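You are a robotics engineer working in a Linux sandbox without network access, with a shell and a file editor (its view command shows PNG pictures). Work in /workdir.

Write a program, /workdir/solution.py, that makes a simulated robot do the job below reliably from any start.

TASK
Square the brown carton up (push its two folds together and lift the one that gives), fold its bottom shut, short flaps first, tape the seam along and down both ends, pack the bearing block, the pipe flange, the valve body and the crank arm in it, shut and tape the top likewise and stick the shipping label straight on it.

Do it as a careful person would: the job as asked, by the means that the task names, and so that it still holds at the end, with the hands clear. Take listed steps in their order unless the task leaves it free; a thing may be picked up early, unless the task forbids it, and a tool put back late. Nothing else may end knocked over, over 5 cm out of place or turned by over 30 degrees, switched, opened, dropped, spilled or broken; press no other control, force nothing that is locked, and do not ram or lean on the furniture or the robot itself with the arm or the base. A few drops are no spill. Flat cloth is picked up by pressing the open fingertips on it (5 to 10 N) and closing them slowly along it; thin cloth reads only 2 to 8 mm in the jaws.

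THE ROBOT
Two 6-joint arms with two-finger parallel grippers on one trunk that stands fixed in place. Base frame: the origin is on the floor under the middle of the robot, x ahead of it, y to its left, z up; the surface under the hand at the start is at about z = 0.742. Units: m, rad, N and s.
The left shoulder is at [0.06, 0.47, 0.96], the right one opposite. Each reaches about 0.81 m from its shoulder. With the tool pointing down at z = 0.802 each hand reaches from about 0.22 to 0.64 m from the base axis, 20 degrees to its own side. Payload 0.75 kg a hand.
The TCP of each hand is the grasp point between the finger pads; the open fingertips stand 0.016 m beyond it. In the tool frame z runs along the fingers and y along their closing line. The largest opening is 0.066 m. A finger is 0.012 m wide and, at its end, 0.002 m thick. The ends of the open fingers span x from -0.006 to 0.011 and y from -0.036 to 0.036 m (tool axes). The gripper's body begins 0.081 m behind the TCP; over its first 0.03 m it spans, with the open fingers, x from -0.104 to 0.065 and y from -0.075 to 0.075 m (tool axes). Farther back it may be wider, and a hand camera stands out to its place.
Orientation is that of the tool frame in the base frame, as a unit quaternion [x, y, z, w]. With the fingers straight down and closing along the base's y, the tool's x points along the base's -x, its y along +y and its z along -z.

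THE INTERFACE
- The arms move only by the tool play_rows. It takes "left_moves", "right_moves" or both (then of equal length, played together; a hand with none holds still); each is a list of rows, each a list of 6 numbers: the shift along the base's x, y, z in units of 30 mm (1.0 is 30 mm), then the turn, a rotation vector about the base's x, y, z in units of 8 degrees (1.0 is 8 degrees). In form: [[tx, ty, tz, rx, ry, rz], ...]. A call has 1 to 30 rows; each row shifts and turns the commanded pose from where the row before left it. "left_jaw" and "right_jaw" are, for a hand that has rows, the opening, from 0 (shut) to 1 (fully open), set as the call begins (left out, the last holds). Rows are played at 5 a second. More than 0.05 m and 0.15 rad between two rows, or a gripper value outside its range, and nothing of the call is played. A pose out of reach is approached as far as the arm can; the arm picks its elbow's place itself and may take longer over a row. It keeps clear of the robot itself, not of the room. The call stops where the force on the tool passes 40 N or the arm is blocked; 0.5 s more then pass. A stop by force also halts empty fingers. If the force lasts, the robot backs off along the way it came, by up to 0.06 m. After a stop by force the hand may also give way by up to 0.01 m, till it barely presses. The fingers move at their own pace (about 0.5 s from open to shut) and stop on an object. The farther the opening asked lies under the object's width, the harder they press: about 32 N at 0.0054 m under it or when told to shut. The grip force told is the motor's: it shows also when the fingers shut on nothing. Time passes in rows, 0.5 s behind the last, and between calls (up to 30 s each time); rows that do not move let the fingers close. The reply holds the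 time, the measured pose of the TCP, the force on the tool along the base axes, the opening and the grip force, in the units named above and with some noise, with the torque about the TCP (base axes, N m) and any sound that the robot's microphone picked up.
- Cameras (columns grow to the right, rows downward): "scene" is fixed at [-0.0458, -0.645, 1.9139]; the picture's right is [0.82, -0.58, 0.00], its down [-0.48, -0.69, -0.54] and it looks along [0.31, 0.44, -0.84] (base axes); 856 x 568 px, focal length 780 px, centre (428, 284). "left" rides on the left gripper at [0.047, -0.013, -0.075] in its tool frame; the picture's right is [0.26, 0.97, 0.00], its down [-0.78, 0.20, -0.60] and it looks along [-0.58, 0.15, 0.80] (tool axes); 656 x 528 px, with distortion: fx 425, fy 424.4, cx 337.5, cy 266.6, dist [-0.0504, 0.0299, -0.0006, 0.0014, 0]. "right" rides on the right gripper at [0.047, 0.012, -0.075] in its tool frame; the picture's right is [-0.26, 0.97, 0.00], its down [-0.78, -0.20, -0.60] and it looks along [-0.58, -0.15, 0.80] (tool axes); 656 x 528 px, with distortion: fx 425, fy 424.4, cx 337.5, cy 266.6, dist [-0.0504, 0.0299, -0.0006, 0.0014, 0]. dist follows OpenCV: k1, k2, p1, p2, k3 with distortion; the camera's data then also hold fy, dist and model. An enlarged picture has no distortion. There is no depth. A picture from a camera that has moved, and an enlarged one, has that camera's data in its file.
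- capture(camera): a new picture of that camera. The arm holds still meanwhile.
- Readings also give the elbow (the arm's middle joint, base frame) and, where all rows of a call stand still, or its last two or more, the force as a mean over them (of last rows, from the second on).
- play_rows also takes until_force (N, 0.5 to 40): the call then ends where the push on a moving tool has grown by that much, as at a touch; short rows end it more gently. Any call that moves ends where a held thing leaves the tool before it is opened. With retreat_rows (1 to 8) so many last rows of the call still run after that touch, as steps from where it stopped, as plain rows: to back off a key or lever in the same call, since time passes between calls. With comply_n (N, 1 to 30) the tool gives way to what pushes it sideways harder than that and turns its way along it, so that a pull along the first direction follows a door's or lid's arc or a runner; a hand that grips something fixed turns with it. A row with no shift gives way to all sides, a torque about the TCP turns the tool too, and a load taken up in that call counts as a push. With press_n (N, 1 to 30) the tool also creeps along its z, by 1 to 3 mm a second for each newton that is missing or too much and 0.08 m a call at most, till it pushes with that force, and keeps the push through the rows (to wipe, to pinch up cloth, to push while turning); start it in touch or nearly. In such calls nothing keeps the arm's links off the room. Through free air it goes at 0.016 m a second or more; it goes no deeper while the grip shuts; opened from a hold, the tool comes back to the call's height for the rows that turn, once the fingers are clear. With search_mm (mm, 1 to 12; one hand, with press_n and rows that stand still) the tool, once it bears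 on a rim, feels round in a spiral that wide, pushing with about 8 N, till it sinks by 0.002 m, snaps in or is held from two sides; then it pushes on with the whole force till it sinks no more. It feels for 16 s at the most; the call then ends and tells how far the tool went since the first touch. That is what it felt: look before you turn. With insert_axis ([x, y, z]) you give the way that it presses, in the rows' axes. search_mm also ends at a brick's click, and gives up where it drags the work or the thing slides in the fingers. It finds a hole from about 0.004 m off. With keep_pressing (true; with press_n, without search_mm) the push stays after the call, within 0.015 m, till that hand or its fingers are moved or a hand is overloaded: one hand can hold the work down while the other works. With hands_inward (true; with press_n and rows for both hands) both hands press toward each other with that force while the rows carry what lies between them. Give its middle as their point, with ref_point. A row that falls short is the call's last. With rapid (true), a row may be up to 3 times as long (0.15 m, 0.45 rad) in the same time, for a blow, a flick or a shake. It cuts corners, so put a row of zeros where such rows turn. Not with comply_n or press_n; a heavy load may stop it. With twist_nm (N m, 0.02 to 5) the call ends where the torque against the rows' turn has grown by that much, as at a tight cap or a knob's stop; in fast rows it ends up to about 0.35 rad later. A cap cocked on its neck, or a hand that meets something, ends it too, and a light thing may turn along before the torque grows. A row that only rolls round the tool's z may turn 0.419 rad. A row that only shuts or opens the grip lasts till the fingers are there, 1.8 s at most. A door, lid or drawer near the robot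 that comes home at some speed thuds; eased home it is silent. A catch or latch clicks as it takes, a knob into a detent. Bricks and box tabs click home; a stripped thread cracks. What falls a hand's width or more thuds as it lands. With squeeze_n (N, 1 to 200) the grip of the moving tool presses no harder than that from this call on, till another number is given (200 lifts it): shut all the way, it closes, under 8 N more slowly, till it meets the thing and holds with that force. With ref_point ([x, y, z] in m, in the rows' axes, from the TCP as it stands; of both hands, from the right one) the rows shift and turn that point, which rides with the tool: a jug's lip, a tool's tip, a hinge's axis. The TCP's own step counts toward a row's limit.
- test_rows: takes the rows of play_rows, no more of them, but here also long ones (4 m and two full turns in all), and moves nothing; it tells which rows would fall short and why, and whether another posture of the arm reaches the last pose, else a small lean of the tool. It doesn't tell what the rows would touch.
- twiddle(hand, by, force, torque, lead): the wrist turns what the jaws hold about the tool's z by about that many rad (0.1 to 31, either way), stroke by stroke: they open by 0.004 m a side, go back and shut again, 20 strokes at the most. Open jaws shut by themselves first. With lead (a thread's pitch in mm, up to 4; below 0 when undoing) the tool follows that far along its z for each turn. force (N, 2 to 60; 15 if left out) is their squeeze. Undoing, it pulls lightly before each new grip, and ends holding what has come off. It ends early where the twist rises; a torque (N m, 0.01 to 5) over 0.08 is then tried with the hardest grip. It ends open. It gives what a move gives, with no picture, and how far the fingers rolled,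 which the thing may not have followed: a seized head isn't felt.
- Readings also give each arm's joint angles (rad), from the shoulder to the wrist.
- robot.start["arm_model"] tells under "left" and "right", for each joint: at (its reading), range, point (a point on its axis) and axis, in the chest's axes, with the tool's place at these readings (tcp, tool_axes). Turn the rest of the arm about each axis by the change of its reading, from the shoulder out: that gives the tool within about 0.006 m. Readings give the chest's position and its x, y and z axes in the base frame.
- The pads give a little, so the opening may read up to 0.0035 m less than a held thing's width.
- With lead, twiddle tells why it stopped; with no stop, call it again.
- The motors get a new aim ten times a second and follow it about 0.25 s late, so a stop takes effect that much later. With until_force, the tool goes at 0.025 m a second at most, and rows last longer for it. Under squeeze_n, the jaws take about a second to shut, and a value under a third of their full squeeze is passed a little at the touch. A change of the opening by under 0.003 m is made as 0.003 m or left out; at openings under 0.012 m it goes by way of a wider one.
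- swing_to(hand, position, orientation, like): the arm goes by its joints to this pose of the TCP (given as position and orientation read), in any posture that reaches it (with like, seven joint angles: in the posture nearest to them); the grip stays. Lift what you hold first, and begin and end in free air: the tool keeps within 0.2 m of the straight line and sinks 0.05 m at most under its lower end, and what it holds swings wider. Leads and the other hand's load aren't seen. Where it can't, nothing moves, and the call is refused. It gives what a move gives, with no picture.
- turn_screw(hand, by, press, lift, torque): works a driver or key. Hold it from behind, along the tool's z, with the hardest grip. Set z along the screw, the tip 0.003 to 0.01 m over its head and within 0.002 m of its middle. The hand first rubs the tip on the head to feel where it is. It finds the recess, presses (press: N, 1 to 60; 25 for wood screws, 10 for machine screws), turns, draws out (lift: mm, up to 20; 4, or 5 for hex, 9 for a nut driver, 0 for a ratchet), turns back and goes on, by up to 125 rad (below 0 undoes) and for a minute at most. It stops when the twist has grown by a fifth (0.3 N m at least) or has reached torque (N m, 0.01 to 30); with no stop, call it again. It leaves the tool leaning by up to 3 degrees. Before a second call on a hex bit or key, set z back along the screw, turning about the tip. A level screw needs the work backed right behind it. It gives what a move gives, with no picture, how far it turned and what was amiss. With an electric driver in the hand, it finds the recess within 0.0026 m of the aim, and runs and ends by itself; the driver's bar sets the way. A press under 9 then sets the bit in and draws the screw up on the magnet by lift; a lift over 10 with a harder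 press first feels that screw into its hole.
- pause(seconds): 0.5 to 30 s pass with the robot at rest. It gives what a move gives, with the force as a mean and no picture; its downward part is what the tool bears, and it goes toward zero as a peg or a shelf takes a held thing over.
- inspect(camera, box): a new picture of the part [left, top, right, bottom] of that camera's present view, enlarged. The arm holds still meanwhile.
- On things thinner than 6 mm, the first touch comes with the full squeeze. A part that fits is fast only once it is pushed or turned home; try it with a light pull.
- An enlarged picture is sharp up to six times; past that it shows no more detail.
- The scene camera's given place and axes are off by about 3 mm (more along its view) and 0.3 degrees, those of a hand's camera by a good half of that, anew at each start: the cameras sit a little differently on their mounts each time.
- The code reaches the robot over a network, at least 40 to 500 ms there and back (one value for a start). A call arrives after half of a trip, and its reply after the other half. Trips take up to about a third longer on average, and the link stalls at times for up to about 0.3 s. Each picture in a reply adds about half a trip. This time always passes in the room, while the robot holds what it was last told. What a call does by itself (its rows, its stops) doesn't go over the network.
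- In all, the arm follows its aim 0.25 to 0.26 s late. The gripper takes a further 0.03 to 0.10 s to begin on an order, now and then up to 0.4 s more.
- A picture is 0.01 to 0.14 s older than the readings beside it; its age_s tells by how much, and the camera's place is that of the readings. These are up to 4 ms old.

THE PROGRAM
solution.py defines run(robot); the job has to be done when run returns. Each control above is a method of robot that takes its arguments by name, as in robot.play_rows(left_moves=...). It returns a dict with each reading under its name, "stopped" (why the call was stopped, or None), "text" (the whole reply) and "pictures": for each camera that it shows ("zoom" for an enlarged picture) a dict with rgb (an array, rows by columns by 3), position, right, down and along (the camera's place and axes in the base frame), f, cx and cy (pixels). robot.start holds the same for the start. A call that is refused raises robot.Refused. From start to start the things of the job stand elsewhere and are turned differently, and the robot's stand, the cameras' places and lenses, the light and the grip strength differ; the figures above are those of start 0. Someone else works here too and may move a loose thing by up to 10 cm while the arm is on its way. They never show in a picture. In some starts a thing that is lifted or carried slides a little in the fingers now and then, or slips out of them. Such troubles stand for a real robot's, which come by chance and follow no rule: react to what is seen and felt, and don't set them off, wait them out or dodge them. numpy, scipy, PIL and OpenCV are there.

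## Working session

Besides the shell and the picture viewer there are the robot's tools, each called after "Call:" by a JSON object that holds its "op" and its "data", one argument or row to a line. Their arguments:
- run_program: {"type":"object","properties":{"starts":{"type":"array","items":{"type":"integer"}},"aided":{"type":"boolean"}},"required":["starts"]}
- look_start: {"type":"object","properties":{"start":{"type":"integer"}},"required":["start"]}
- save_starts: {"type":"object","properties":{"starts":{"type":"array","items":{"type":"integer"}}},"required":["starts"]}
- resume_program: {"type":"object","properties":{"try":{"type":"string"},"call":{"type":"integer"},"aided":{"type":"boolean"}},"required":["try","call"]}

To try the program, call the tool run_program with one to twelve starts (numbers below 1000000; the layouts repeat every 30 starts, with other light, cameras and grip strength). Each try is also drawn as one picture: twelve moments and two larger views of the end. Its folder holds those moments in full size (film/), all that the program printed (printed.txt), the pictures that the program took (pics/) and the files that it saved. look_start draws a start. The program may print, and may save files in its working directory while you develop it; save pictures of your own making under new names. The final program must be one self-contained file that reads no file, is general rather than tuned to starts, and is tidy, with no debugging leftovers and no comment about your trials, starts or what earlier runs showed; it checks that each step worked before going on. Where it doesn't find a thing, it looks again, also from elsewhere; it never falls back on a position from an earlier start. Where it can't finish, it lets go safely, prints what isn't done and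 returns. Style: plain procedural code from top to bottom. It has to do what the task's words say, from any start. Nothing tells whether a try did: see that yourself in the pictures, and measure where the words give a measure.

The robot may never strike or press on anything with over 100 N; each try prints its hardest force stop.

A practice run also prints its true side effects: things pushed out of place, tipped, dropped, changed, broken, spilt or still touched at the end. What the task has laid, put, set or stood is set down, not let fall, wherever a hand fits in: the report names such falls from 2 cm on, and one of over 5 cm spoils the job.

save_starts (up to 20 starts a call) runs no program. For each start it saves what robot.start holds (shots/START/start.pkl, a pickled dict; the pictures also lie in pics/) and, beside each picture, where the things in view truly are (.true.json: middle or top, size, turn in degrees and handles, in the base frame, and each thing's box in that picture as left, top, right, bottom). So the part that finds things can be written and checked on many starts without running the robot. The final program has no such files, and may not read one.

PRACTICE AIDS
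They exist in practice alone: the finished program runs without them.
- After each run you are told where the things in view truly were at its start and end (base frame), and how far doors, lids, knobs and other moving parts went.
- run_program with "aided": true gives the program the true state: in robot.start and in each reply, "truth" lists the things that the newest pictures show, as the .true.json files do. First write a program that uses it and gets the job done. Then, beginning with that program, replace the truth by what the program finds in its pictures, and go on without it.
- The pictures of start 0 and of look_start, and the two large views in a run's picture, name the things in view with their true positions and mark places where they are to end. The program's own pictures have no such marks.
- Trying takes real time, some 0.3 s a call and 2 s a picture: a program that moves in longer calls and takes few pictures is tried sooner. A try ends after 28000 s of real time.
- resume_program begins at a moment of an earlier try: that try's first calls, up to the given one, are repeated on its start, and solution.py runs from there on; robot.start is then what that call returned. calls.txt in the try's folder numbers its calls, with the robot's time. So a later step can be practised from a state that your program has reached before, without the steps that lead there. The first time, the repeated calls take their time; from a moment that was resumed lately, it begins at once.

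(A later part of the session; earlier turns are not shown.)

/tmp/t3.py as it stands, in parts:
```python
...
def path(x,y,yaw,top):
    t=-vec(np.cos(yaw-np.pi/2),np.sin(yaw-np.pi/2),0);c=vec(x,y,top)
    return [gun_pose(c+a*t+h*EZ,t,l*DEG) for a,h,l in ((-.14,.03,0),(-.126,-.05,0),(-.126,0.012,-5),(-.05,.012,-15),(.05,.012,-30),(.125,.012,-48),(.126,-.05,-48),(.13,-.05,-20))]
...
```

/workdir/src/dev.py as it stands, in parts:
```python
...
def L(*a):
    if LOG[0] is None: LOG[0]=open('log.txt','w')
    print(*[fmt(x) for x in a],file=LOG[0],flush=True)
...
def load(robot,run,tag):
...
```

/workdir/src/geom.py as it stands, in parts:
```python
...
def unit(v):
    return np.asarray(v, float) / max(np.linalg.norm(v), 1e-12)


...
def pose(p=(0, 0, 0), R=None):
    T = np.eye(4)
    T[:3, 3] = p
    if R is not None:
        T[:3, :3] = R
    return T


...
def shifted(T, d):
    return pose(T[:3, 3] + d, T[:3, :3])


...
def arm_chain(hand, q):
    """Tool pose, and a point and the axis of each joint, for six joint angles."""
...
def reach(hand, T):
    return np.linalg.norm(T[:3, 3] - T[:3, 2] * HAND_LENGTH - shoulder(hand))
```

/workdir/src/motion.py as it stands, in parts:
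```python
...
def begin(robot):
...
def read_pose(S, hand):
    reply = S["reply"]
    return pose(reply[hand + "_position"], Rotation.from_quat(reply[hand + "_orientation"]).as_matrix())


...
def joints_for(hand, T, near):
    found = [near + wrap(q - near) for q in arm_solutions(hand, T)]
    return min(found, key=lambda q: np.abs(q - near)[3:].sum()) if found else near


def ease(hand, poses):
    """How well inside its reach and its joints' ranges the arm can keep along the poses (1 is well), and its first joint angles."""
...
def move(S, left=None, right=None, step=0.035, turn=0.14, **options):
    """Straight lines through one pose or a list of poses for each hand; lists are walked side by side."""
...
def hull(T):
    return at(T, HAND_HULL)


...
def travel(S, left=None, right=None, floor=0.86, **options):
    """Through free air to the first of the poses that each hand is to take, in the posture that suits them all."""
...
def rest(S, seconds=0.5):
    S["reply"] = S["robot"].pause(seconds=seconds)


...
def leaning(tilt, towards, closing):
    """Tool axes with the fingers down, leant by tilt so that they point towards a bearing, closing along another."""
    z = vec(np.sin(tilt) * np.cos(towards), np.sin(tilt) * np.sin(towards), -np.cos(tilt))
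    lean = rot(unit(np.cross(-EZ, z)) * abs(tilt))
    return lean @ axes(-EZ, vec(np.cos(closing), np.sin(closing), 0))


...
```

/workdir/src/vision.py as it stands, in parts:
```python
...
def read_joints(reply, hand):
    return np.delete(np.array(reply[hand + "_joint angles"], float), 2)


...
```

View /tmp/m.png

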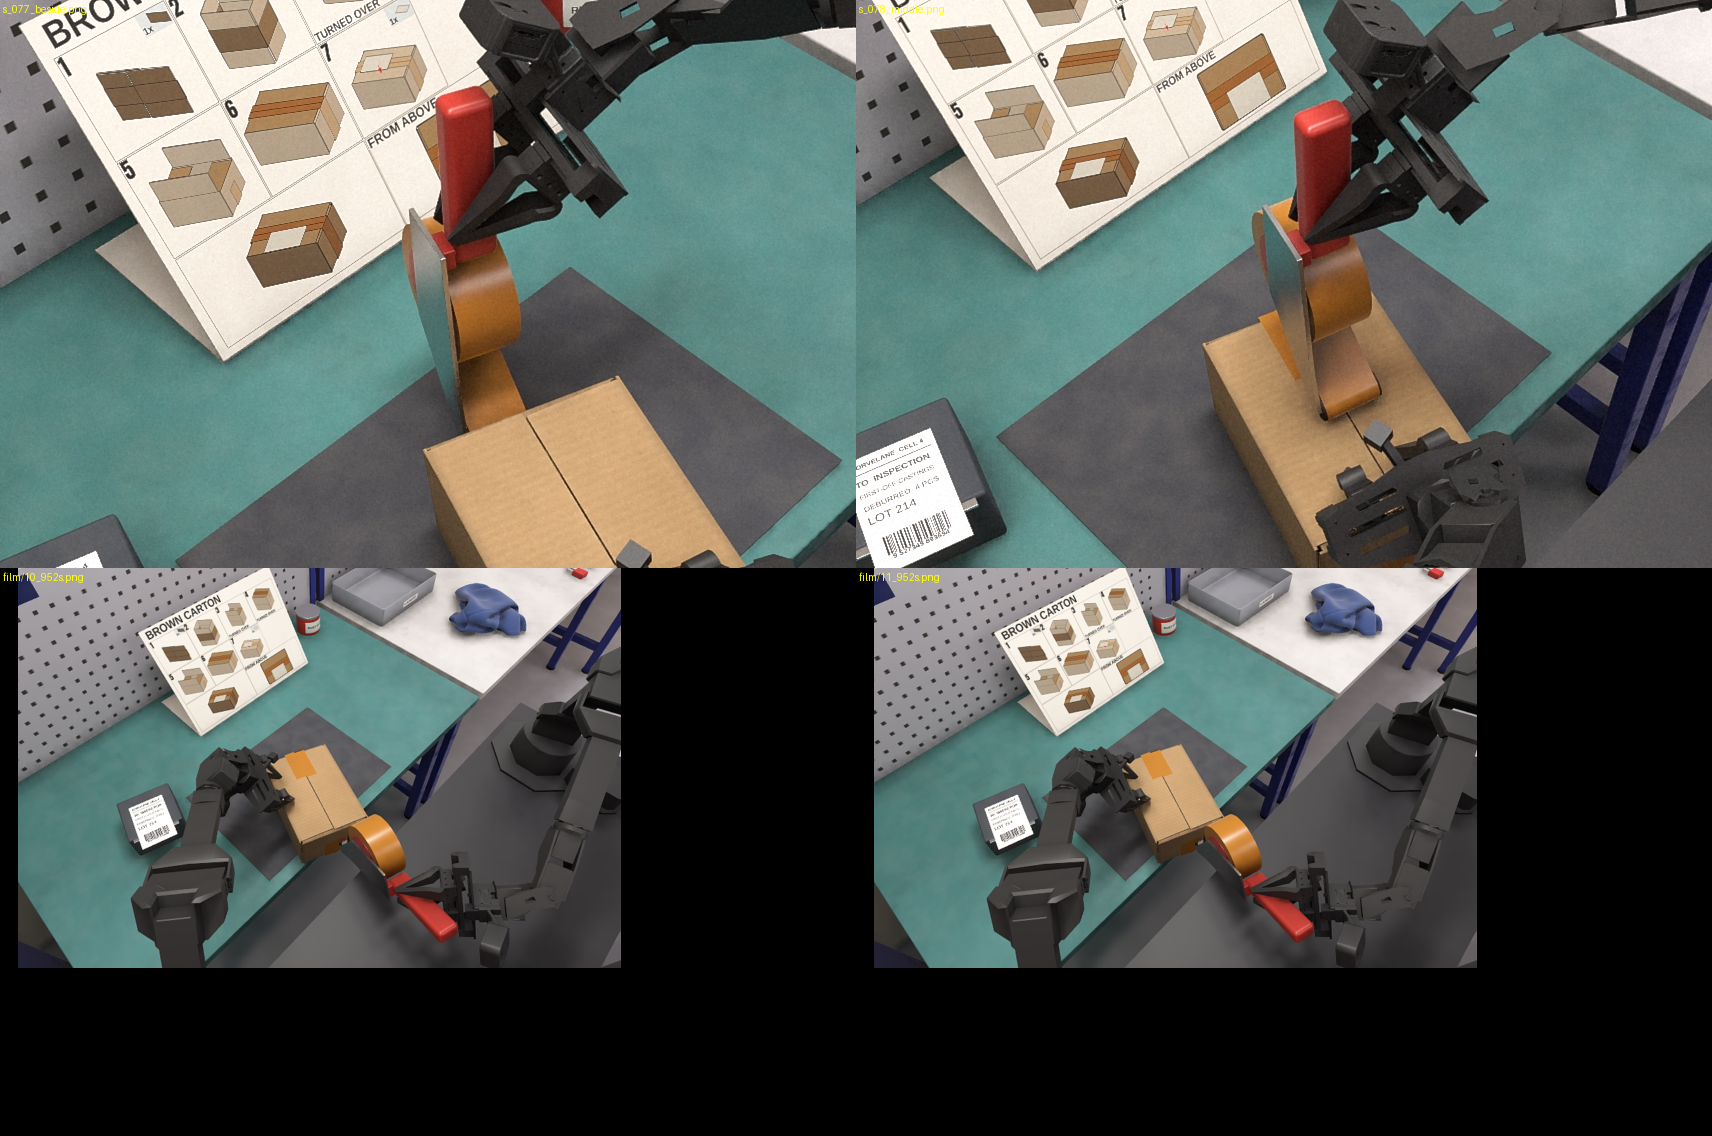

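```bash
cd /workdir; grep -h "roll" runs/050_start8/log.txt runs/051_start8/log.txt runs/053_start8/log.txt | sed 's/np.float64//g' | python3 -c "
import sys,re
for l in sys.stdin:
    print(re.sub(r'(\.\d)\d+',r'\1',l.strip())[:150])
" | head -70
```

```text
roll [-125.5, 0.0, -45.0] 0 [3.0, 0.0, 0.0] lag [-0.7, -8.7, 6.5] -1.3 False
roll [-119.5, 0.0, -45.0] 0 [3.0, 0.0, 0.0] lag [-0.2, -5.4, 5.6] -2.1 False
roll [-119.2, 0.0, -38.4] -0.7 [3.0, 0.0, 2.0] lag [-1.8, 0.9, 1.0] -1.9 True
roll [-118.1, 0.0, -26.3] -1.5 [3.0, 0.0, 2.1] lag [-1.1, 3.0, 0.9] -1.5 True
roll [-117.4, 0.0, -14.1] -2.2 [3.0, 0.0, 2.3] lag [-0.9, 3.1, -2.9] -1.0 False
roll [-116.8, 0.0, -2.0] -3.0 [3.0, 0.0, 1.8] lag [-0.7, -0.3, -5.1] -1.1 True
roll [-116.0, 0.0, 7.1] -3 [3.5, 0.0, 0.9] lag [-1.1, -0.3, -0.9] -1.1 False
roll [-116.0, 0.0, 11.1] -3 [3.5, 0.0, 0.9] lag [-5.1, 1.2, -2.4] -0.9 True
roll [-116.0, 0.0, 15.1] -3 [3.5, 0.0, 0.9] lag [-8.4, 3.0, -3.1] -0.5 False
roll [-116.0, 0.0, 19.1] -3 [3.5, 0.0, 0.9] lag [-36.4, 8.2, 0.0] 0.7 True
[['red tape gun', [0.5, -0.0, 1.0], 92]] model [0.5, -0.0, 1.0] roller [-0.0, -0.0, 0.0]
roll [-69.8, 0.0, 19.0] -3.0 [0.9, 0.0, -5.0] lag [-3.1, -6.6, 1.7] -0.2 True
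roll [-60.0, 0.0, 18.0] -3.0 [0.6, 0.0, -5.0] lag [-0.0, -7.7, 0.7] -1.4 True
[['red tape gun', [0.4, -0.0, 1.0], 91]] model [0.4, -0.0, 1.0] roller [-0.0, 0.0, 0.0]
roll [-47.9, 0.0, 17.3] -3.0 [0.6, 0.0, -5.0] lag [-1.5, -2.4, -0.1] -1.7 False
roll [-35.9, 0.0, 17.4] -3.0 [0.4, 0.0, -5.0] lag [-0.4, -1.2, -0.1] -1.9 True
roll [-23.9, 0.0, 17.5] -3.0 [0.4, 0.0, -5.0] lag [0.3, -0.6, -0.0] -2.0 True
roll [-11.9, 0.0, 17.5] -3.0 [0.4, 0.0, -5.0] lag [-0.2, 0.6, -0.1] -1.9 False
roll [-0.0, 0.0, 17.6] -3.0 [0.4, 0.0, -5.0] lag [0.2, -0.4, 0.1] -2.0 True
[['red tape gun', [0.4, -0.0, 1.0], 92]] model [0.4, -0.0, 1.0] roller [-0.0, 0.0, 0.0]
[['red tape gun', [0.4, -0.0, 1.0], 92]] model [0.4, -0.0, 1.0] roller [0.0, 0.0, 0.0]
[['red tape gun', [0.4, -0.0, 1.0], 92]] model [0.4, -0.0, 1.0] roller [0.0, 0.0, 0.0]
roll [17.2, 0.0, 17.6] -8.6 [0.4, 0.0, -5.0] lag [-2.0, -0.2, -0.2] -2.0 True
roll [28.8, 0.0, 17.7] -14.2 [0.2, 0.0, -5.0] lag [-1.7, 1.2, -0.1] -1.9 False
roll [40.4, 0.0, 17.8] -19.8 [0.1, 0.0, -5.0] lag [0.4, -1.0, -0.4] -2.0 True
roll [52.0, 0.0, 18.1] -25.5 [0.1, 0.0, -5.0] lag [-3.2, -1.7, -0.4] -2.3 False
roll [63.6, 0.0, 18.4] -31.1 [0.0, 0.0, -5.0] lag [-1.3, -0.6, -0.2] -2.4 True
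roll [75.2, 0.0, 18.5] -36.7 [0.0, 0.0, -5.0] lag [-0.7, 1.8, -0.1] -2.1 True
roll [86.8, 0.0, 18.6] -42.3 [0.0, 0.0, -5.0] lag [-0.5, 2.9, 0.4] -1.7 False
roll [98.5, 0.0, 18.3] -48.0 [0.0, 0.0, -5.0] lag [-0.3, 1.7, 1.1] -1.4 True
[['red tape gun', [0.2, 0.0, 1.0], 90]] model [0.2, 0.0, 1.0] roller [0.0, -0.0, 0.0]
roll [102.8, 0.0, 17.2] -48 [0.0, 0.0, -5.0] lag [0.4, 2.0, 0.0] -1.1 False
roll [106.8, 0.0, 17.2] -48 [0.0, 0.0, -5.0] lag [2.6, 0.2, 0.2] -1.0 False
roll [110.8, 0.0, 17.2] -48 [0.0, 0.0, -5.0] lag [3.3, -0.2, 0.2] -1.1 False
roll [114.8, 0.0, 17.2] -48 [0.0, 0.0, -5.0] lag [-3.9, -0.5, 3.1] -1.2 False
roll [118.8, 0.0, 17.2] -48 [0.0, 0.0, -5.0] lag [-8.0, -4.6, 15.6] -1.9 False
[['red tape gun', [0.2, 0.0, 1.0], 89]] model [0.2, 0.0, 1.0] roller [0.1, 0.0, 0.0]
roll [126.8, 0.0, -11.3] -48.0 [-3.0, 0.0, -0.0] lag [7.1, -1.9, -3.9] -2.2 False
roll [122.5, 0.0, -24.2] -48.0 [-3.0, 0.0, -0.7] lag [5.8, -3.6, -1.2] -2.7 False
roll [119.0, 0.0, -37.1] -48.0 [-3.0, 0.0, -0.9] lag [3.3, -1.9, -2.8] -3.0 False
roll [117.0, 0.0, -50.0] -48.0 [-3.0, 0.0, -1.4] lag [2.4, -0.9, -0.9] -3.0 False
[['red tape gun', [0.2, 0.0, 0.9], 89]] model [0.2, 0.0, 1.0] roller [0.1, 0.0, -0.0]
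roll [114.5, 0.0, -49.0] -42 [-3.0, -0.0, -1.0] lag [0.7, 0.3, -3.4] -2.9 False
roll [114.5, 0.0, -49.0] -36 [-3.0, -0.0, -1.0] lag [-0.3, 2.1, -6.5] -2.6 False
roll [114.5, 0.0, -49.0] -30 [-3.0, -0.0, -1.0] lag [-2.7, 2.7, -7.8] -2.2 False
roll [114.5, 0.0, -49.0] -24 [-3.0, -0.0, -1.0] lag [-5.0, 1.4, -10.5] -1.9 False
roll [114.5, 0.0, -49.0] -18 [-3.0, -0.0, -1.0] lag [-7.6, 2.4, -13.1] -1.6 False
[['red tape gun', [0.2, 0.0, 1.0], 91]] model [0.2, 0.0, 1.0] roller [0.1, -0.0, -0.0]
roll [126.5, 0.0, -49.0] -18 [0.0, 0.0, 0.0] lag [-4.4, 1.1, -6.1] -1.4 False
roll [138.5, 0.0, -49.0] -18 [0.0, 0.0, 0.0] lag [0.4, -1.1, -2.5] -1.6 False
roll [150.5, 0.0, -49.0] -18 [0.0, 0.0, 0.0] lag [1.2, -0.1, -0.8] -1.6 False
roll [162.5, 0.0, -49.0] -18 [0.0, 0.0, 0.0] lag [1.3, -0.5, -1.7] -1.7 False
[['red tape gun', [0.2, 0.0, 1.0], 92]] model [0.2, 0.0, 1.0] roller [0.1, 0.0, -0.0]
roll [17.6, 0.0, 17.6] -10.8 [0.4, 0.0, -5.0] lag [-1.9, -0.6, -0.3] -2.1 ['heard: rip'] 0.0
roll [29.6, 0.0, 17.8] -18.7 [0.2, 0.0, -5.0] lag [-3.2, 0.3, -0.6] -2.0 [] 0.0
roll [41.6, 0.0, 18.2] -26.6 [0.0, 0.0, -5.0] lag [-3.1, -1.3, -0.2] -2.3 ['heard: rip'] 0.0
roll [53.5, 0.0, 18.3] -34.5 [0.0, 0.0, -5.0] lag [-1.1, 1.7, 0.0] -2.0 [] 0.0
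roll [65.5, 0.0, 18.3] -42.3 [0.0, 0.0, -5.0] lag [-0.9, 0.6, 0.5] -1.9 ['heard: rip'] 0.0
roll [77.5, 0.0, 17.9] -50.2 [0.0, 0.0, -5.0] lag [-0.4, 2.3, 1.2] -1.5 [] 0.0
roll [89.5, 0.0, 17.2] -58.1 [0.0, 0.0, -5.0] lag [-1.1, 3.2, 2.2] -1.1 ['heard: rip'] 0.0
roll [101.5, 0.0, 15.8] -66.0 [0.0, 0.0, -5.0] lag [-1.0, 3.7, 2.9] -0.5 ['heard: rip'] 0.0
[['red tape gun', [0.2, 0.0, 1.0], -20.0, 90, [[0.1, 0.1, 1.0]]]] model [0.2, 0.0, 1.0] roller [0.1, -0.0, 0.0] [2.3, 1.5, 3.6] 0.0 [98.3, 31.7, 73.6,
roll [106.5, 0.0, 12.8] -66 [0.0, 0.0, -3.5] lag [1.2, 0.8, 0.0] -0.4 [] 0.0
roll [110.5, 0.0, 12.8] -66 [0.0, 0.0, -3.5] lag [3.4, 0.4, -0.0] -0.3 [] 0.0
roll [114.5, 0.0, 12.8] -66 [0.0, 0.0, -3.5] lag [3.7, -0.4, -0.1] -0.4 [] 0.0
roll [118.5, 0.0, 12.8] -66 [0.0, 0.0, -3.5] lag [2.0, -0.1, 0.1] -0.4 [] 0.0
roll [122.5, 0.0, 12.8] -66 [0.0, 0.0, -3.5] lag [-6.6, -1.9, 9.9] -0.7 [] 0.0
[['red tape gun', [0.1, 0.0, 1.0], -20.0, 88, [[0.0, 0.1, 1.0]]]] model [0.1, 0.0, 1.0] roller [0.1, 0.0, 0.0] [9.0, 3.0, 10.5] 0.0 [101.0, 34.4, 70.1
roll [129.1, 0.0, -8.6] -66.0 [-3.0, 0.0, -0.0] lag [4.9, -2.6, -3.7] -1.1 ['heard: rip'] 0.0
roll [126.1, 0.0, -20.2] -66.0 [-3.0, 0.0, -0.6] lag [3.1, -3.4, -2.5] -1.6 [] 0.0
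```

```bash
cd /workdir
cat > solution.py <<'EOF'
import sys; sys.path[:0]=['/workdir/src','/workdir/tools']
from gun import *
from dev import *
def run(robot):
    S=begin(robot);rng=np.random.default_rng(1);D=[]
    def rec():
        r=S['reply'];D.append({h:(S['order'][h].copy(),read_pose(S,h),read_joints(r,h),np.array(r[h+'_contact_force']+r[h+'_torque']),S['heading'][h].copy(),S['aim'][h].copy()) for h in HANDS})
    rest(S,1);rec()
    for k in range(22):
        goal={}
        for h in HANDS:
            while 1:
                b=rng.uniform(-1,1)*1.5
                T=pose((rng.uniform(.2,.52),SIDE[h]*rng.uniform(.16,.5),rng.uniform(.93,1.1)),leaning(rng.uniform(0,55)*DEG,rng.uniform(-np.pi,np.pi),np.pi/2+b))
                if ease(h,[T])[0]>.5 and hull(T)[:,2].min()>.9 and abs(hull(T)[:,1]).min()>.1: break
            goal[h]=T
        if travel(S,**goal,floor=.9): L('stopped',k);break
        rest(S,.6);rec()
        d=rng.normal(size=3);d=unit(d)*.025
        move(S,*(shifted(goal[h],d) for h in HANDS),step=.008);rest(S,.6);rec()
        move(S,*(goal[h] for h in HANDS),step=.008);rec()
    pickle.dump(D,open('D.pkl','wb'))
EOF
```

```text
(no output)
```

Call:
{"op": "run_program", "data": {
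  "starts": [8,19],
  "aided": true
}}

```text
start 8: the program ran to its end; ended at 214 s after 112 calls; force stops 0; side effects: none; picture: runs/072_start8/film.png
truly, at the start (base frame, m): brown carton middle [0.447, 0.015, 0.744], turned -75.0 degrees; bearing block middle [0.4, 0.297, 0.754], turned 110.0 degrees; brown carton inside top [0.404, 0.003, 0.82], turned -75.0 degrees; pipe flange middle [0.323, -0.298, 0.757], turned 79.0 degrees; valve body middle [0.474, 0.313, 0.757], turned -98.0 degrees; crank arm middle [0.445, -0.506, 0.752], turned -4.0 degrees; shipping label middle [0.586, 0.265, 0.815], turned -107.0 degrees; brown carton back bottom flap middle [0.4, -0.153, 0.753], turned to 0.0 degrees (shut 90.0, open 0.0); brown carton front bottom flap middle [0.361, -0.008, 0.744], turned to 0.0 degrees (shut 90.0, open 0.0); brown carton left wall middle [0.438, 0.049, 0.75], turned to 2.0 degrees (shut 90.0, open 0.0); brown carton left bottom flap middle [0.356, 0.027, 0.75], turned to 0.0 degrees (shut 90.0, open 0.0); brown carton back wall middle [0.485, -0.13, 0.753], turned to 178.0 degrees (shut 90.0, open 0.0); brown carton left top flap middle [0.52, 0.07, 0.75], turned to 0.0 degrees (shut 90.0, open 0.0); label feeder middle [0.611, 0.258, 0.777], turned -107.0 degrees; brown carton front top flap middle [0.533, 0.037, 0.744], turned to 0.0 degrees (shut 90.0, open 0.0); brown carton back top flap middle [0.571, -0.107, 0.753], turned to 0.0 degrees (shut 90.0, open 0.0)
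truly, at the end (base frame, m): brown carton middle [0.447, 0.015, 0.744], turned -75.0 degrees; bearing block middle [0.4, 0.297, 0.754], turned 110.0 degrees; brown carton inside top [0.404, 0.003, 0.82], turned -75.0 degrees; pipe flange middle [0.323, -0.298, 0.757], turned 79.0 degrees; valve body middle [0.474, 0.313, 0.757], turned -98.0 degrees; crank arm middle [0.445, -0.506, 0.752], turned -4.0 degrees; shipping label middle [0.586, 0.265, 0.815], turned -107.0 degrees; label feeder middle [0.611, 0.258, 0.777], turned -107.0 degrees; brown carton left top flap middle [0.52, 0.07, 0.75], turned to 0.0 degrees (shut 90.0, open 0.0); brown carton left wall middle [0.438, 0.049, 0.75], turned to 2.0 degrees (shut 90.0, open 0.0); brown carton front top flap middle [0.533, 0.037, 0.744], turned to 0.0 degrees (shut 90.0, open 0.0); brown carton left bottom flap middle [0.356, 0.027, 0.75], turned to 0.0 degrees (shut 90.0, open 0.0); brown carton back bottom flap middle [0.4, -0.153, 0.753], turned to 0.0 degrees (shut 90.0, open 0.0); brown carton front bottom flap middle [0.361, -0.008, 0.744], turned to 0.0 degrees (shut 90.0, open 0.0); brown carton back top flap middle [0.571, -0.107, 0.753], turned to 0.0 degrees (shut 90.0, open 0.0); brown carton back wall middle [0.485, -0.13, 0.753], turned to 178.0 degrees (shut 90.0, open 0.0)
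truly, parts that move: brown carton back bottom flap turns from 90 (shut) to 0 (open) degrees: 0 at the start, 0 to 0 on the way, 0 at the end; brown carton front bottom flap turns from 90 (shut) to 0 (open) degrees: 0 at the start, 0 to 0 on the way, 0 at the end; brown carton left wall turns from 90 (shut) to 0 (open) degrees: 2 at the start, 2 to 2 on the way, 2 at the end; brown carton left bottom flap turns from 90 (shut) to 0 (open) degrees: 0 at the start, 0 to 0 on the way, 0 at the end; brown carton back wall turns from 90 (shut) to 0 (open) degrees: 178 at the start, 178 to 178 on the way, 178 at the end; brown carton left top flap turns from 90 (shut) to 0 (open) degrees: 0 at the start, 0 to 0 on the way, 0 at the end; brown carton front top flap turns from 90 (shut) to 0 (open) degrees: 0 at the start, 0 to 0 on the way, 0 at the end; brown carton back top flap turns from 90 (shut) to 0 (open) degrees: 0 at the start, 0 to 0 on the way, 0 at the end

start 19: the program ran to its end; ended at 240 s after 112 calls; force stops 0; side effects: none; picture: runs/072_start19/film.png
truly, at the start (base frame, m): brown carton middle [0.43, 0.075, 0.744], turned -90.0 degrees; bearing block middle [0.3, 0.312, 0.754], turned -170.0 degrees; brown carton inside top [0.385, 0.075, 0.82], turned -90.0 degrees; pipe flange middle [0.315, -0.28, 0.756], turned -94.0 degrees; valve body middle [0.292, 0.485, 0.757], turned 31.0 degrees; crank arm middle [0.296, -0.436, 0.752], turned 48.0 degrees; shipping label middle [0.45, 0.31, 0.815], turned -90.0 degrees; brown carton back bottom flap middle [0.341, -0.075, 0.753], turned to 0.0 degrees (shut 90.0, open 0.0); brown carton back wall middle [0.43, -0.075, 0.753], turned to 178.0 degrees (shut 90.0,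 open 0.0); brown carton front bottom flap middle [0.341, 0.075, 0.744], turned to 0.0 degrees (shut 90.0, open 0.0); brown carton back top flap middle [0.519, -0.075, 0.753], turned to 0.0 degrees (shut 90.0, open 0.0); brown carton left bottom flap middle [0.345, 0.11, 0.75], turned to 0.0 degrees (shut 90.0, open 0.0); brown carton left wall middle [0.43, 0.11, 0.75], turned to 2.0 degrees (shut 90.0, open 0.0); brown carton front top flap middle [0.519, 0.075, 0.744], turned to 0.0 degrees (shut 90.0, open 0.0); brown carton left top flap middle [0.515, 0.11, 0.75], turned to 0.0 degrees (shut 90.0, open 0.0); label feeder middle [0.476, 0.31, 0.777], turned -90.0 degrees
truly, at the end (base frame, m): brown carton middle [0.43, 0.075, 0.744], turned -90.0 degrees; bearing block middle [0.3, 0.312, 0.754], turned -170.0 degrees; brown carton inside top [0.385, 0.075, 0.82], turned -90.0 degrees; pipe flange middle [0.315, -0.28, 0.756], turned -94.0 degrees; valve body middle [0.292, 0.485, 0.757], turned 31.0 degrees; crank arm middle [0.296, -0.436, 0.752], turned 48.0 degrees; shipping label middle [0.45, 0.31, 0.815], turned -90.0 degrees; label feeder middle [0.476, 0.31, 0.777], turned -90.0 degrees; brown carton left top flap middle [0.515, 0.11, 0.75], turned to 0.0 degrees (shut 90.0, open 0.0); brown carton left wall middle [0.43, 0.11, 0.75], turned to 2.0 degrees (shut 90.0, open 0.0); brown carton front top flap middle [0.519, 0.075, 0.744], turned to 0.0 degrees (shut 90.0, open 0.0); brown carton left bottom flap middle [0.345, 0.11, 0.75], turned to 0.0 degrees (shut 90.0, open 0.0); brown carton front bottom flap middle [0.341, 0.075, 0.744], turned to 0.0 degrees (shut 90.0, open 0.0); brown carton right bottom flap middle [0.345, -0.11, 0.746],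 turned to -0.0 degrees (shut 90.0, open 0.0); brown carton back top flap middle [0.519, -0.075, 0.753], turned to 0.0 degrees (shut 90.0, open 0.0); brown carton back bottom flap middle [0.341, -0.075, 0.753], turned to 0.0 degrees (shut 90.0, open 0.0)
truly, parts that move: brown carton back bottom flap turns from 90 (shut) to 0 (open) degrees: 0 at the start, 0 to 0 on the way, 0 at the end; brown carton back wall turns from 90 (shut) to 0 (open) degrees: 178 at the start, 178 to 178 on the way, 178 at the end; brown carton front bottom flap turns from 90 (shut) to 0 (open) degrees: 0 at the start, 0 to 0 on the way, 0 at the end; brown carton back top flap turns from 90 (shut) to 0 (open) degrees: 0 at the start, 0 to 0 on the way, 0 at the end; brown carton left bottom flap turns from 90 (shut) to 0 (open) degrees: 0 at the start, 0 to 0 on the way, 0 at the end; brown carton left wall turns from 90 (shut) to 0 (open) degrees: 2 at the start, 2 to 2 on the way, 2 at the end; brown carton front top flap turns from 90 (shut) to 0 (open) degrees: 0 at the start, 0 to 0 on the way, 0 at the end; brown carton left top flap turns from 90 (shut) to 0 (open) degrees: 0 at the start, 0 to 0 on the way, 0 at the end
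```

```bash
cd /workdir; cat > /tmp/t.py <<'EOF'
import sys; sys.path[:0]=['/workdir/src','/workdir/tools']
from gun import *
import pickle
from scipy.optimize import least_squares
np.set_printoptions(precision=3,suppress=True,linewidth=170)
def grav(h,q):
    M,P,Dd=arm_chain(h,q)
    tq=lambda p,n:np.where(np.arange(6)<n,np.cross(Dd,p-P)[:,2],0)
    return np.array([tq(P[2],2),tq(P[3],3),tq(at(M,(0,0,-.1)),6),tq(at(M,(.1,0,-.1)),6)-tq(at(M,(0,0,-.1)),6)]).T
for st in (8,19):
  D=pickle.load(open(f'/workdir/runs/072_start{st}/D.pkl','rb'))
  for h in HANDS:
    rows=[d[h] for d in D]
    def parts(x):
        out=[]
        for O,Rd,q,W,hd,aim in rows:
            O=pose(O[:3,3]+x[:3],O[:3,:3]@rot(x[3:6]))
            M,P,Dd=arm_chain(h,q)
            qc=joints_for(h,M@inv(Rd)@O,q)
            J=np.hstack([np.cross(Dd,M[:3,3]-P),Dd])
            out.append((qc-q,grav(h,q),J@W,hd))
        return [np.array(a) for a in zip(*out)]
    def res(x):
        e,G,t,hd=parts(x)
        return ((e-(G@x[6:10]-t)/x[10:16])/DEG).ravel()
    f=least_squares(res,np.concatenate([np.zeros(6),np.ones(4),STIFFNESS]),x_scale=np.r_[[.01]*6,[1]*4,STIFFNESS],loss='soft_l1',f_scale=.1)
    x=f.x;print(st,h,'off',x[:3]*1000,x[3:6]/DEG,'w',x[6:10],'kp',x[10:].round(1),'rms',res(x).reshape(-1,6).std(0))
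    e,G,t,hd=parts(x)
    fr=-t
    k=np.abs(hd)>.99
    print('   fric Nm',[round(np.median((fr*hd)[k[:,j],j]),2) for j in range(6)],'sd',[round(np.std((fr*hd)[k[:,j],j]),2) for j in range(6)],'deg',np.array([np.median((fr*hd)[k[:,j],j]) for j in range(6)])/x[10:]/DEG, 'mean',np.mean(fr-hd*np.array([np.median((fr*hd)[k[:,j],j]) for j in range(6)]),0))
    g=G@x[6:10]
    for j in (1,2): print('     load dep',j,np.polyfit(np.abs(g[k[:,j],j]),(fr*hd)[k[:,j],j],1),np.abs(g[:,j]).min(),np.abs(g[:,j]).max())
    print('   z lag vs reach',np.polyfit([reach(h,r[1]) for r in rows],[(r[5][2,3]-r[1][2,3])*1000 for r in rows],1), np.std([(r[5][:3,3]-r[1][:3,3])*1000 for r in rows],0))
EOF
python3 /tmp/t.py | sed 's/np.float64//g'
```

```text
8 left off [ 2.074 -0.368  8.201] [ 0.628 -1.003 -0.012] w [  0.454 -11.378  23.783  -0.421] kp [   229.4    623.7    376.3    265.2 157161.5     19.7] rms [0.335 0.546 0.314 0.177 0.225 0.205]
   fric Nm [(0.29), (-0.27), (2.6), (0.15), (-1.17), (0.08)] sd [(0.7), (0.51), (0.68), (0.37), (1.58), (0.04)] deg [ 0.071 -0.025  0.395  0.032 -0.     0.244] mean [ 0.035 -0.264 -0.087 -0.023 -0.141  0.002]
     load dep 1 [-0.217  0.636] 0.9713481636578758 6.680450837877231
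     load dep 2 [0.302 1.541] 2.382791674151237 4.4031749516087295
   z lag vs reach [ 36.479 -17.085] [1.207 1.198 3.451]
8 right off [0.036 0.321 9.135] [-1.078 -0.863 -0.017] w [-4.035 -0.723  9.095 -0.832] kp [3.054e+02 3.591e+02 2.795e+02 1.866e+02 2.607e+08 2.170e+01] rms [0.318 0.548 0.233 0.294 0.237 0.343]
   fric Nm [(0.17), (-0.16), (2.35), (0.17), (-0.93), (0.09)] sd [(0.65), (0.64), (0.82), (0.33), (1.48), (0.03)] deg [ 0.031 -0.026  0.482  0.054 -0.     0.226] mean [ 0.011 -0.184 -0.121 -0.016  0.054  0.   ]
     load dep 1 [-0.639  1.539] 1.929976174555057 3.3508922458785664
     load dep 2 [0.651 0.777] 1.6993750742655656 3.0633767139943284
   z lag vs reach [ 22.51  -11.216] [1.111 1.071 2.947]
19 left off [ 1.398 -0.348  7.609] [ 0.804 -0.767  0.003] w [ 2.132 -6.503 18.917 -0.376] kp [4.124e+02 7.227e+02 3.365e+02 2.218e+02 5.061e+08 2.380e+01] rms [0.267 0.543 0.261 0.182 0.245 0.209]
   fric Nm [(0.13), (-0.21), (2.28), (0.13), (-1.13), (0.09)] sd [(0.66), (0.45), (0.7), (0.32), (1.52), (0.03)] deg [ 0.019 -0.017  0.388  0.034 -0.     0.213] mean [ 0.034 -0.226 -0.095 -0.008 -0.169  0.003]
     load dep 1 [-0.143  0.46 ] 0.9680142891753485 6.996359333215025
     load dep 2 [0.556 0.402] 2.5724191362726954 4.262799227752433
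   z lag vs reach [ 33.73 -15.13] [1.161 1.102 3.296]
19 right off [ 0.563  0.893 11.176] [-1.198 -0.833  0.027] w [-5.641 -1.897 10.679  0.178] kp [6.247e+02 3.738e+02 2.767e+02 2.037e+02 6.139e+08 1.770e+01] rms [0.28  0.535 0.256 0.219 0.268 0.274]
   fric Nm [(0.15), (-0.17), (2.25), (0.22), (-0.69), (0.1)] sd [(0.68), (0.66), (0.72), (0.33), (1.41), (0.04)] deg [ 0.014 -0.026  0.465  0.061 -0.     0.325] mean [ 0.043 -0.22  -0.179  0.028  0.024  0.003]
     load dep 1 [-0.791  1.908] 1.8289629419846904 3.3408386523738156
     load dep 2 [0.485 1.079] 1.6485871676227268 3.1897182393617616
   z lag vs reach [ 23.55  -13.595] [1.233 0.993 3.061]
```

```bash
cd /workdir; cat > /tmp/t.py <<'EOF'
import sys; sys.path[:0]=['/workdir/src','/workdir/tools']
from gun import *
import pickle
from scipy.optimize import least_squares
np.set_printoptions(precision=2,suppress=True,linewidth=170)
def grav(h,q):
    M,P,Dd=arm_chain(h,q)
    tq=lambda p,n:np.where(np.arange(6)<n,np.cross(Dd,p-P)[:,2],0)
    return np.array([tq(P[2],2),tq(P[3],3),tq(at(M,(0,0,-.1)),6),tq(at(M,(.1,0,-.1)),6)-tq(at(M,(0,0,-.1)),6)]).T
for st in (8,19):
  D=pickle.load(open(f'/workdir/runs/072_start{st}/D.pkl','rb'))
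  for h in HANDS:
    rows=[d[h] for d in D][1:]
    def parts(x):
        out=[]
        for O,Rd,q,W,hd,aim in rows:
            O=pose(O[:3,3]+x[:3],O[:3,:3]@rot(x[3:6]))
            M,P,Dd=arm_chain(h,q)
            qc=joints_for(h,M@inv(Rd)@O,q)
            out.append((qc-q,grav(h,q),np.cross(Dd,M[:3,3]-P)@W[:3],hd))
        return [np.array(a) for a in zip(*out)]
    def res(x):
        e,G,t,hd=parts(x)
        return ((e-(G@x[6:10])/STIFFNESS-hd*x[10:16]*DEG)/DEG).ravel()
    f=least_squares(res,np.concatenate([np.zeros(6),np.ones(4),STICKING/DEG]),x_scale=np.r_[[.01]*6,[1]*10],loss='soft_l1',f_scale=.1)
    x=f.x;print(st,h,'off',x[:3]*1000,x[3:6]/DEG,'w',x[6:10],'stick',x[10:],'rms',res(x).reshape(-1,6).std(0))
    e,G,t,hd=parts(x);g=G@x[6:10];fr=(e-g/STIFFNESS)/DEG;k=np.abs(hd)>.99
    for j in (0,1,2): 
        A=np.column_stack([fr[:,j]*DEG,np.ones(len(fr))]);c=np.linalg.lstsq(A,-t[:,j],rcond=None)[0]
        print('     joint',j,'kp from force',c,'res',(A@c+t[:,j]).std().round(2),'load dep',np.polyfit(np.abs(g[k[:,j],max(j,1)]),(fr*hd)[k[:,j],j],1),np.abs(g[:,j]).min().round(1),np.abs(g[:,j]).max().round(1),'moving',np.median((fr*hd)[2::3][k[2::3,j],j]).round(2),'rest',np.median((fr*hd)[1::3][k[1::3,j],j]).round(2),np.median((fr*hd)[0::3][k[0::3,j],j]).round(2))
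EOF
python3 /tmp/t.py | sed 's/np.float64//g'
```

```text
8 left off [ 1.71 -0.48  8.75] [ 0.65 -0.98  0.04] w [ 5.09  2.94  3.45 -0.13] stick [0.36 0.5  0.43 0.14 0.09 0.27] rms [0.13 0.25 0.29 0.14 0.21 0.17]
     joint 0 kp from force [57.61  0.06] res 0.7 load dep [-0.01  0.37] 0.0 0.0 moving 0.36 rest 0.4 0.32
     joint 1 kp from force [-32.6   -0.26] res 0.46 load dep [0.13 0.13] 0.3 4.7 moving 0.5 rest 0.51 0.51
     joint 2 kp from force [229.56  -0.19] res 1.61 load dep [0.04 0.36] 1.6 2.0 moving 0.47 rest 0.46 0.29
8 right off [0.17 0.41 9.29] [-1.13 -0.91 -0.01] w [ 1.97  4.03  2.76 -0.32] stick [0.28 0.45 0.49 0.15 0.06 0.29] rms [0.15 0.23 0.23 0.24 0.21 0.29]
     joint 0 kp from force [35.5  0. ] res 0.63 load dep [-0.03  0.35] 0.0 0.0 moving 0.26 rest 0.33 0.23
     joint 1 kp from force [-8.89 -0.21] res 0.65 load dep [0.18 0.07] 0.9 3.8 moving 0.61 rest 0.42 0.42
     joint 2 kp from force [233.03  -0.24] res 1.01 load dep [0.11 0.3 ] 1.6 2.2 moving 0.59 rest 0.43 0.47
19 left off [ 0.87 -0.21  7.94] [ 0.83 -0.76  0.02] w [ 6.12  3.53  2.56 -0.19] stick [0.25 0.52 0.38 0.17 0.1  0.22] rms [0.14 0.2  0.27 0.13 0.23 0.21]
     joint 0 kp from force [51.1   0.05] res 0.67 load dep [-0.02  0.29] 0.0 0.0 moving 0.25 rest 0.28 0.21
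     joint 1 kp from force [-22.49  -0.23] res 0.41 load dep [0.12 0.21] 0.1 4.9 moving 0.58 rest 0.53 0.52
     joint 2 kp from force [237.13  -0.14] res 1.43 load dep [ 0.52 -0.54] 1.5 1.9 moving 0.41 rest 0.38 0.39
19 right off [ 0.43  1.02 11.18] [-1.21 -0.83  0.03] w [ 1.62  4.34  2.17 -0.12] stick [0.23 0.42 0.5  0.14 0.14 0.32] rms [0.15 0.22 0.24 0.21 0.21 0.28]
     joint 0 kp from force [34.77  0.04] res 0.68 load dep [0.02 0.21] 0.0 0.0 moving 0.23 rest 0.2 0.24
     joint 1 kp from force [-14.15  -0.25] res 0.67 load dep [0.17 0.08] 0.9 3.6 moving 0.44 rest 0.4 0.42
     joint 2 kp from force [219.25  -0.19] res 1.11 load dep [0.04 0.43] 1.5 2.1 moving 0.63 rest 0.46 0.41
```

```bash
cd /workdir; cat > /tmp/t.py <<'EOF'
import sys; sys.path[:0]=['/workdir/src','/workdir/tools']
from gun import *
import pickle
from scipy.optimize import least_squares
np.set_printoptions(precision=2,suppress=True,linewidth=170)
def grav(h,q):
    M,P,Dd=arm_chain(h,q)
    tq=lambda p,n:np.where(np.arange(6)<n,np.cross(Dd,p-P)[:,2],0)
    return np.array([tq(P[2],2),tq(P[3],3),tq(at(M,(0,0,-.1)),6)]).T
sets=[(h,[d[h] for d in pickle.load(open(f'/workdir/runs/072_start{st}/D.pkl','rb'))]) for st in (8,19) for h in HANDS]
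def parts(h,rows,x):
    out=[]
    for O,Rd,q,W,hd,aim in rows:
        O=pose(O[:3,3]+x[:3],O[:3,:3]@rot(x[3:6]))
        M,P,Dd=arm_chain(h,q)
        out.append((joints_for(h,M@inv(Rd)@O,q)-q,grav(h,q),hd,np.cross(Dd,M[:3,3]-P)))
    return [np.array(a) for a in zip(*out)]
def res(x,full=False):
    R=[];Z=[]
    for i,(h,rows) in enumerate(sets):
        e,G,hd,J=parts(h,rows,x[6*i:6*i+6]);g=G@x[24:27]
        st=np.tile(x[27:33],(len(g),1));st[:,1]+=x[33]*np.abs(g[:,1])
        r=(e-g/STIFFNESS-hd*st*DEG);R.append(r/DEG);Z.append(np.einsum('nj,njk->nk',r,J))
        if full: print(x[6*i:6*i+3]*1000,x[6*i+3:6*i+6]/DEG,'predicted start offset',(g[0]/STIFFNESS)@J[0]*1000,'rms mm',Z[-1].std(0)*1000)
    return np.vstack(R).ravel()
f=least_squares(res,np.concatenate([np.zeros(24),[3,3,3],STICKING/DEG,[0]]),x_scale=np.r_[[.01]*24,[1]*10],loss='soft_l1',f_scale=.1)
print(f.x[24:],res(f.x,True).reshape(-1,6).std(0))
EOF
python3 /tmp/t.py
```

```text
[ 1.8  -0.54  8.79] [ 0.66 -0.98  0.04] predicted start offset [ 1.37 -1.2   9.46] rms mm [0.77 0.8  0.79]
[0.13 0.43 9.41] [-1.13 -0.89 -0.  ] predicted start offset [ 0.51  0.66 11.16] rms mm [0.75 0.68 0.75]
[ 0.95 -0.26  8.08] [ 0.84 -0.76  0.02] predicted start offset [ 0.25 -0.3   8.77] rms mm [0.71 0.82 1.  ]
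[ 0.46  1.06 11.31] [-1.21 -0.83  0.02] predicted start offset [ 1.07  1.54 13.5 ] rms mm [0.72 0.72 0.75]
[3.5  4.07 2.79 0.28 0.14 0.46 0.15 0.1  0.28 0.14] [0.15 0.17 0.27 0.19 0.22 0.25]
```

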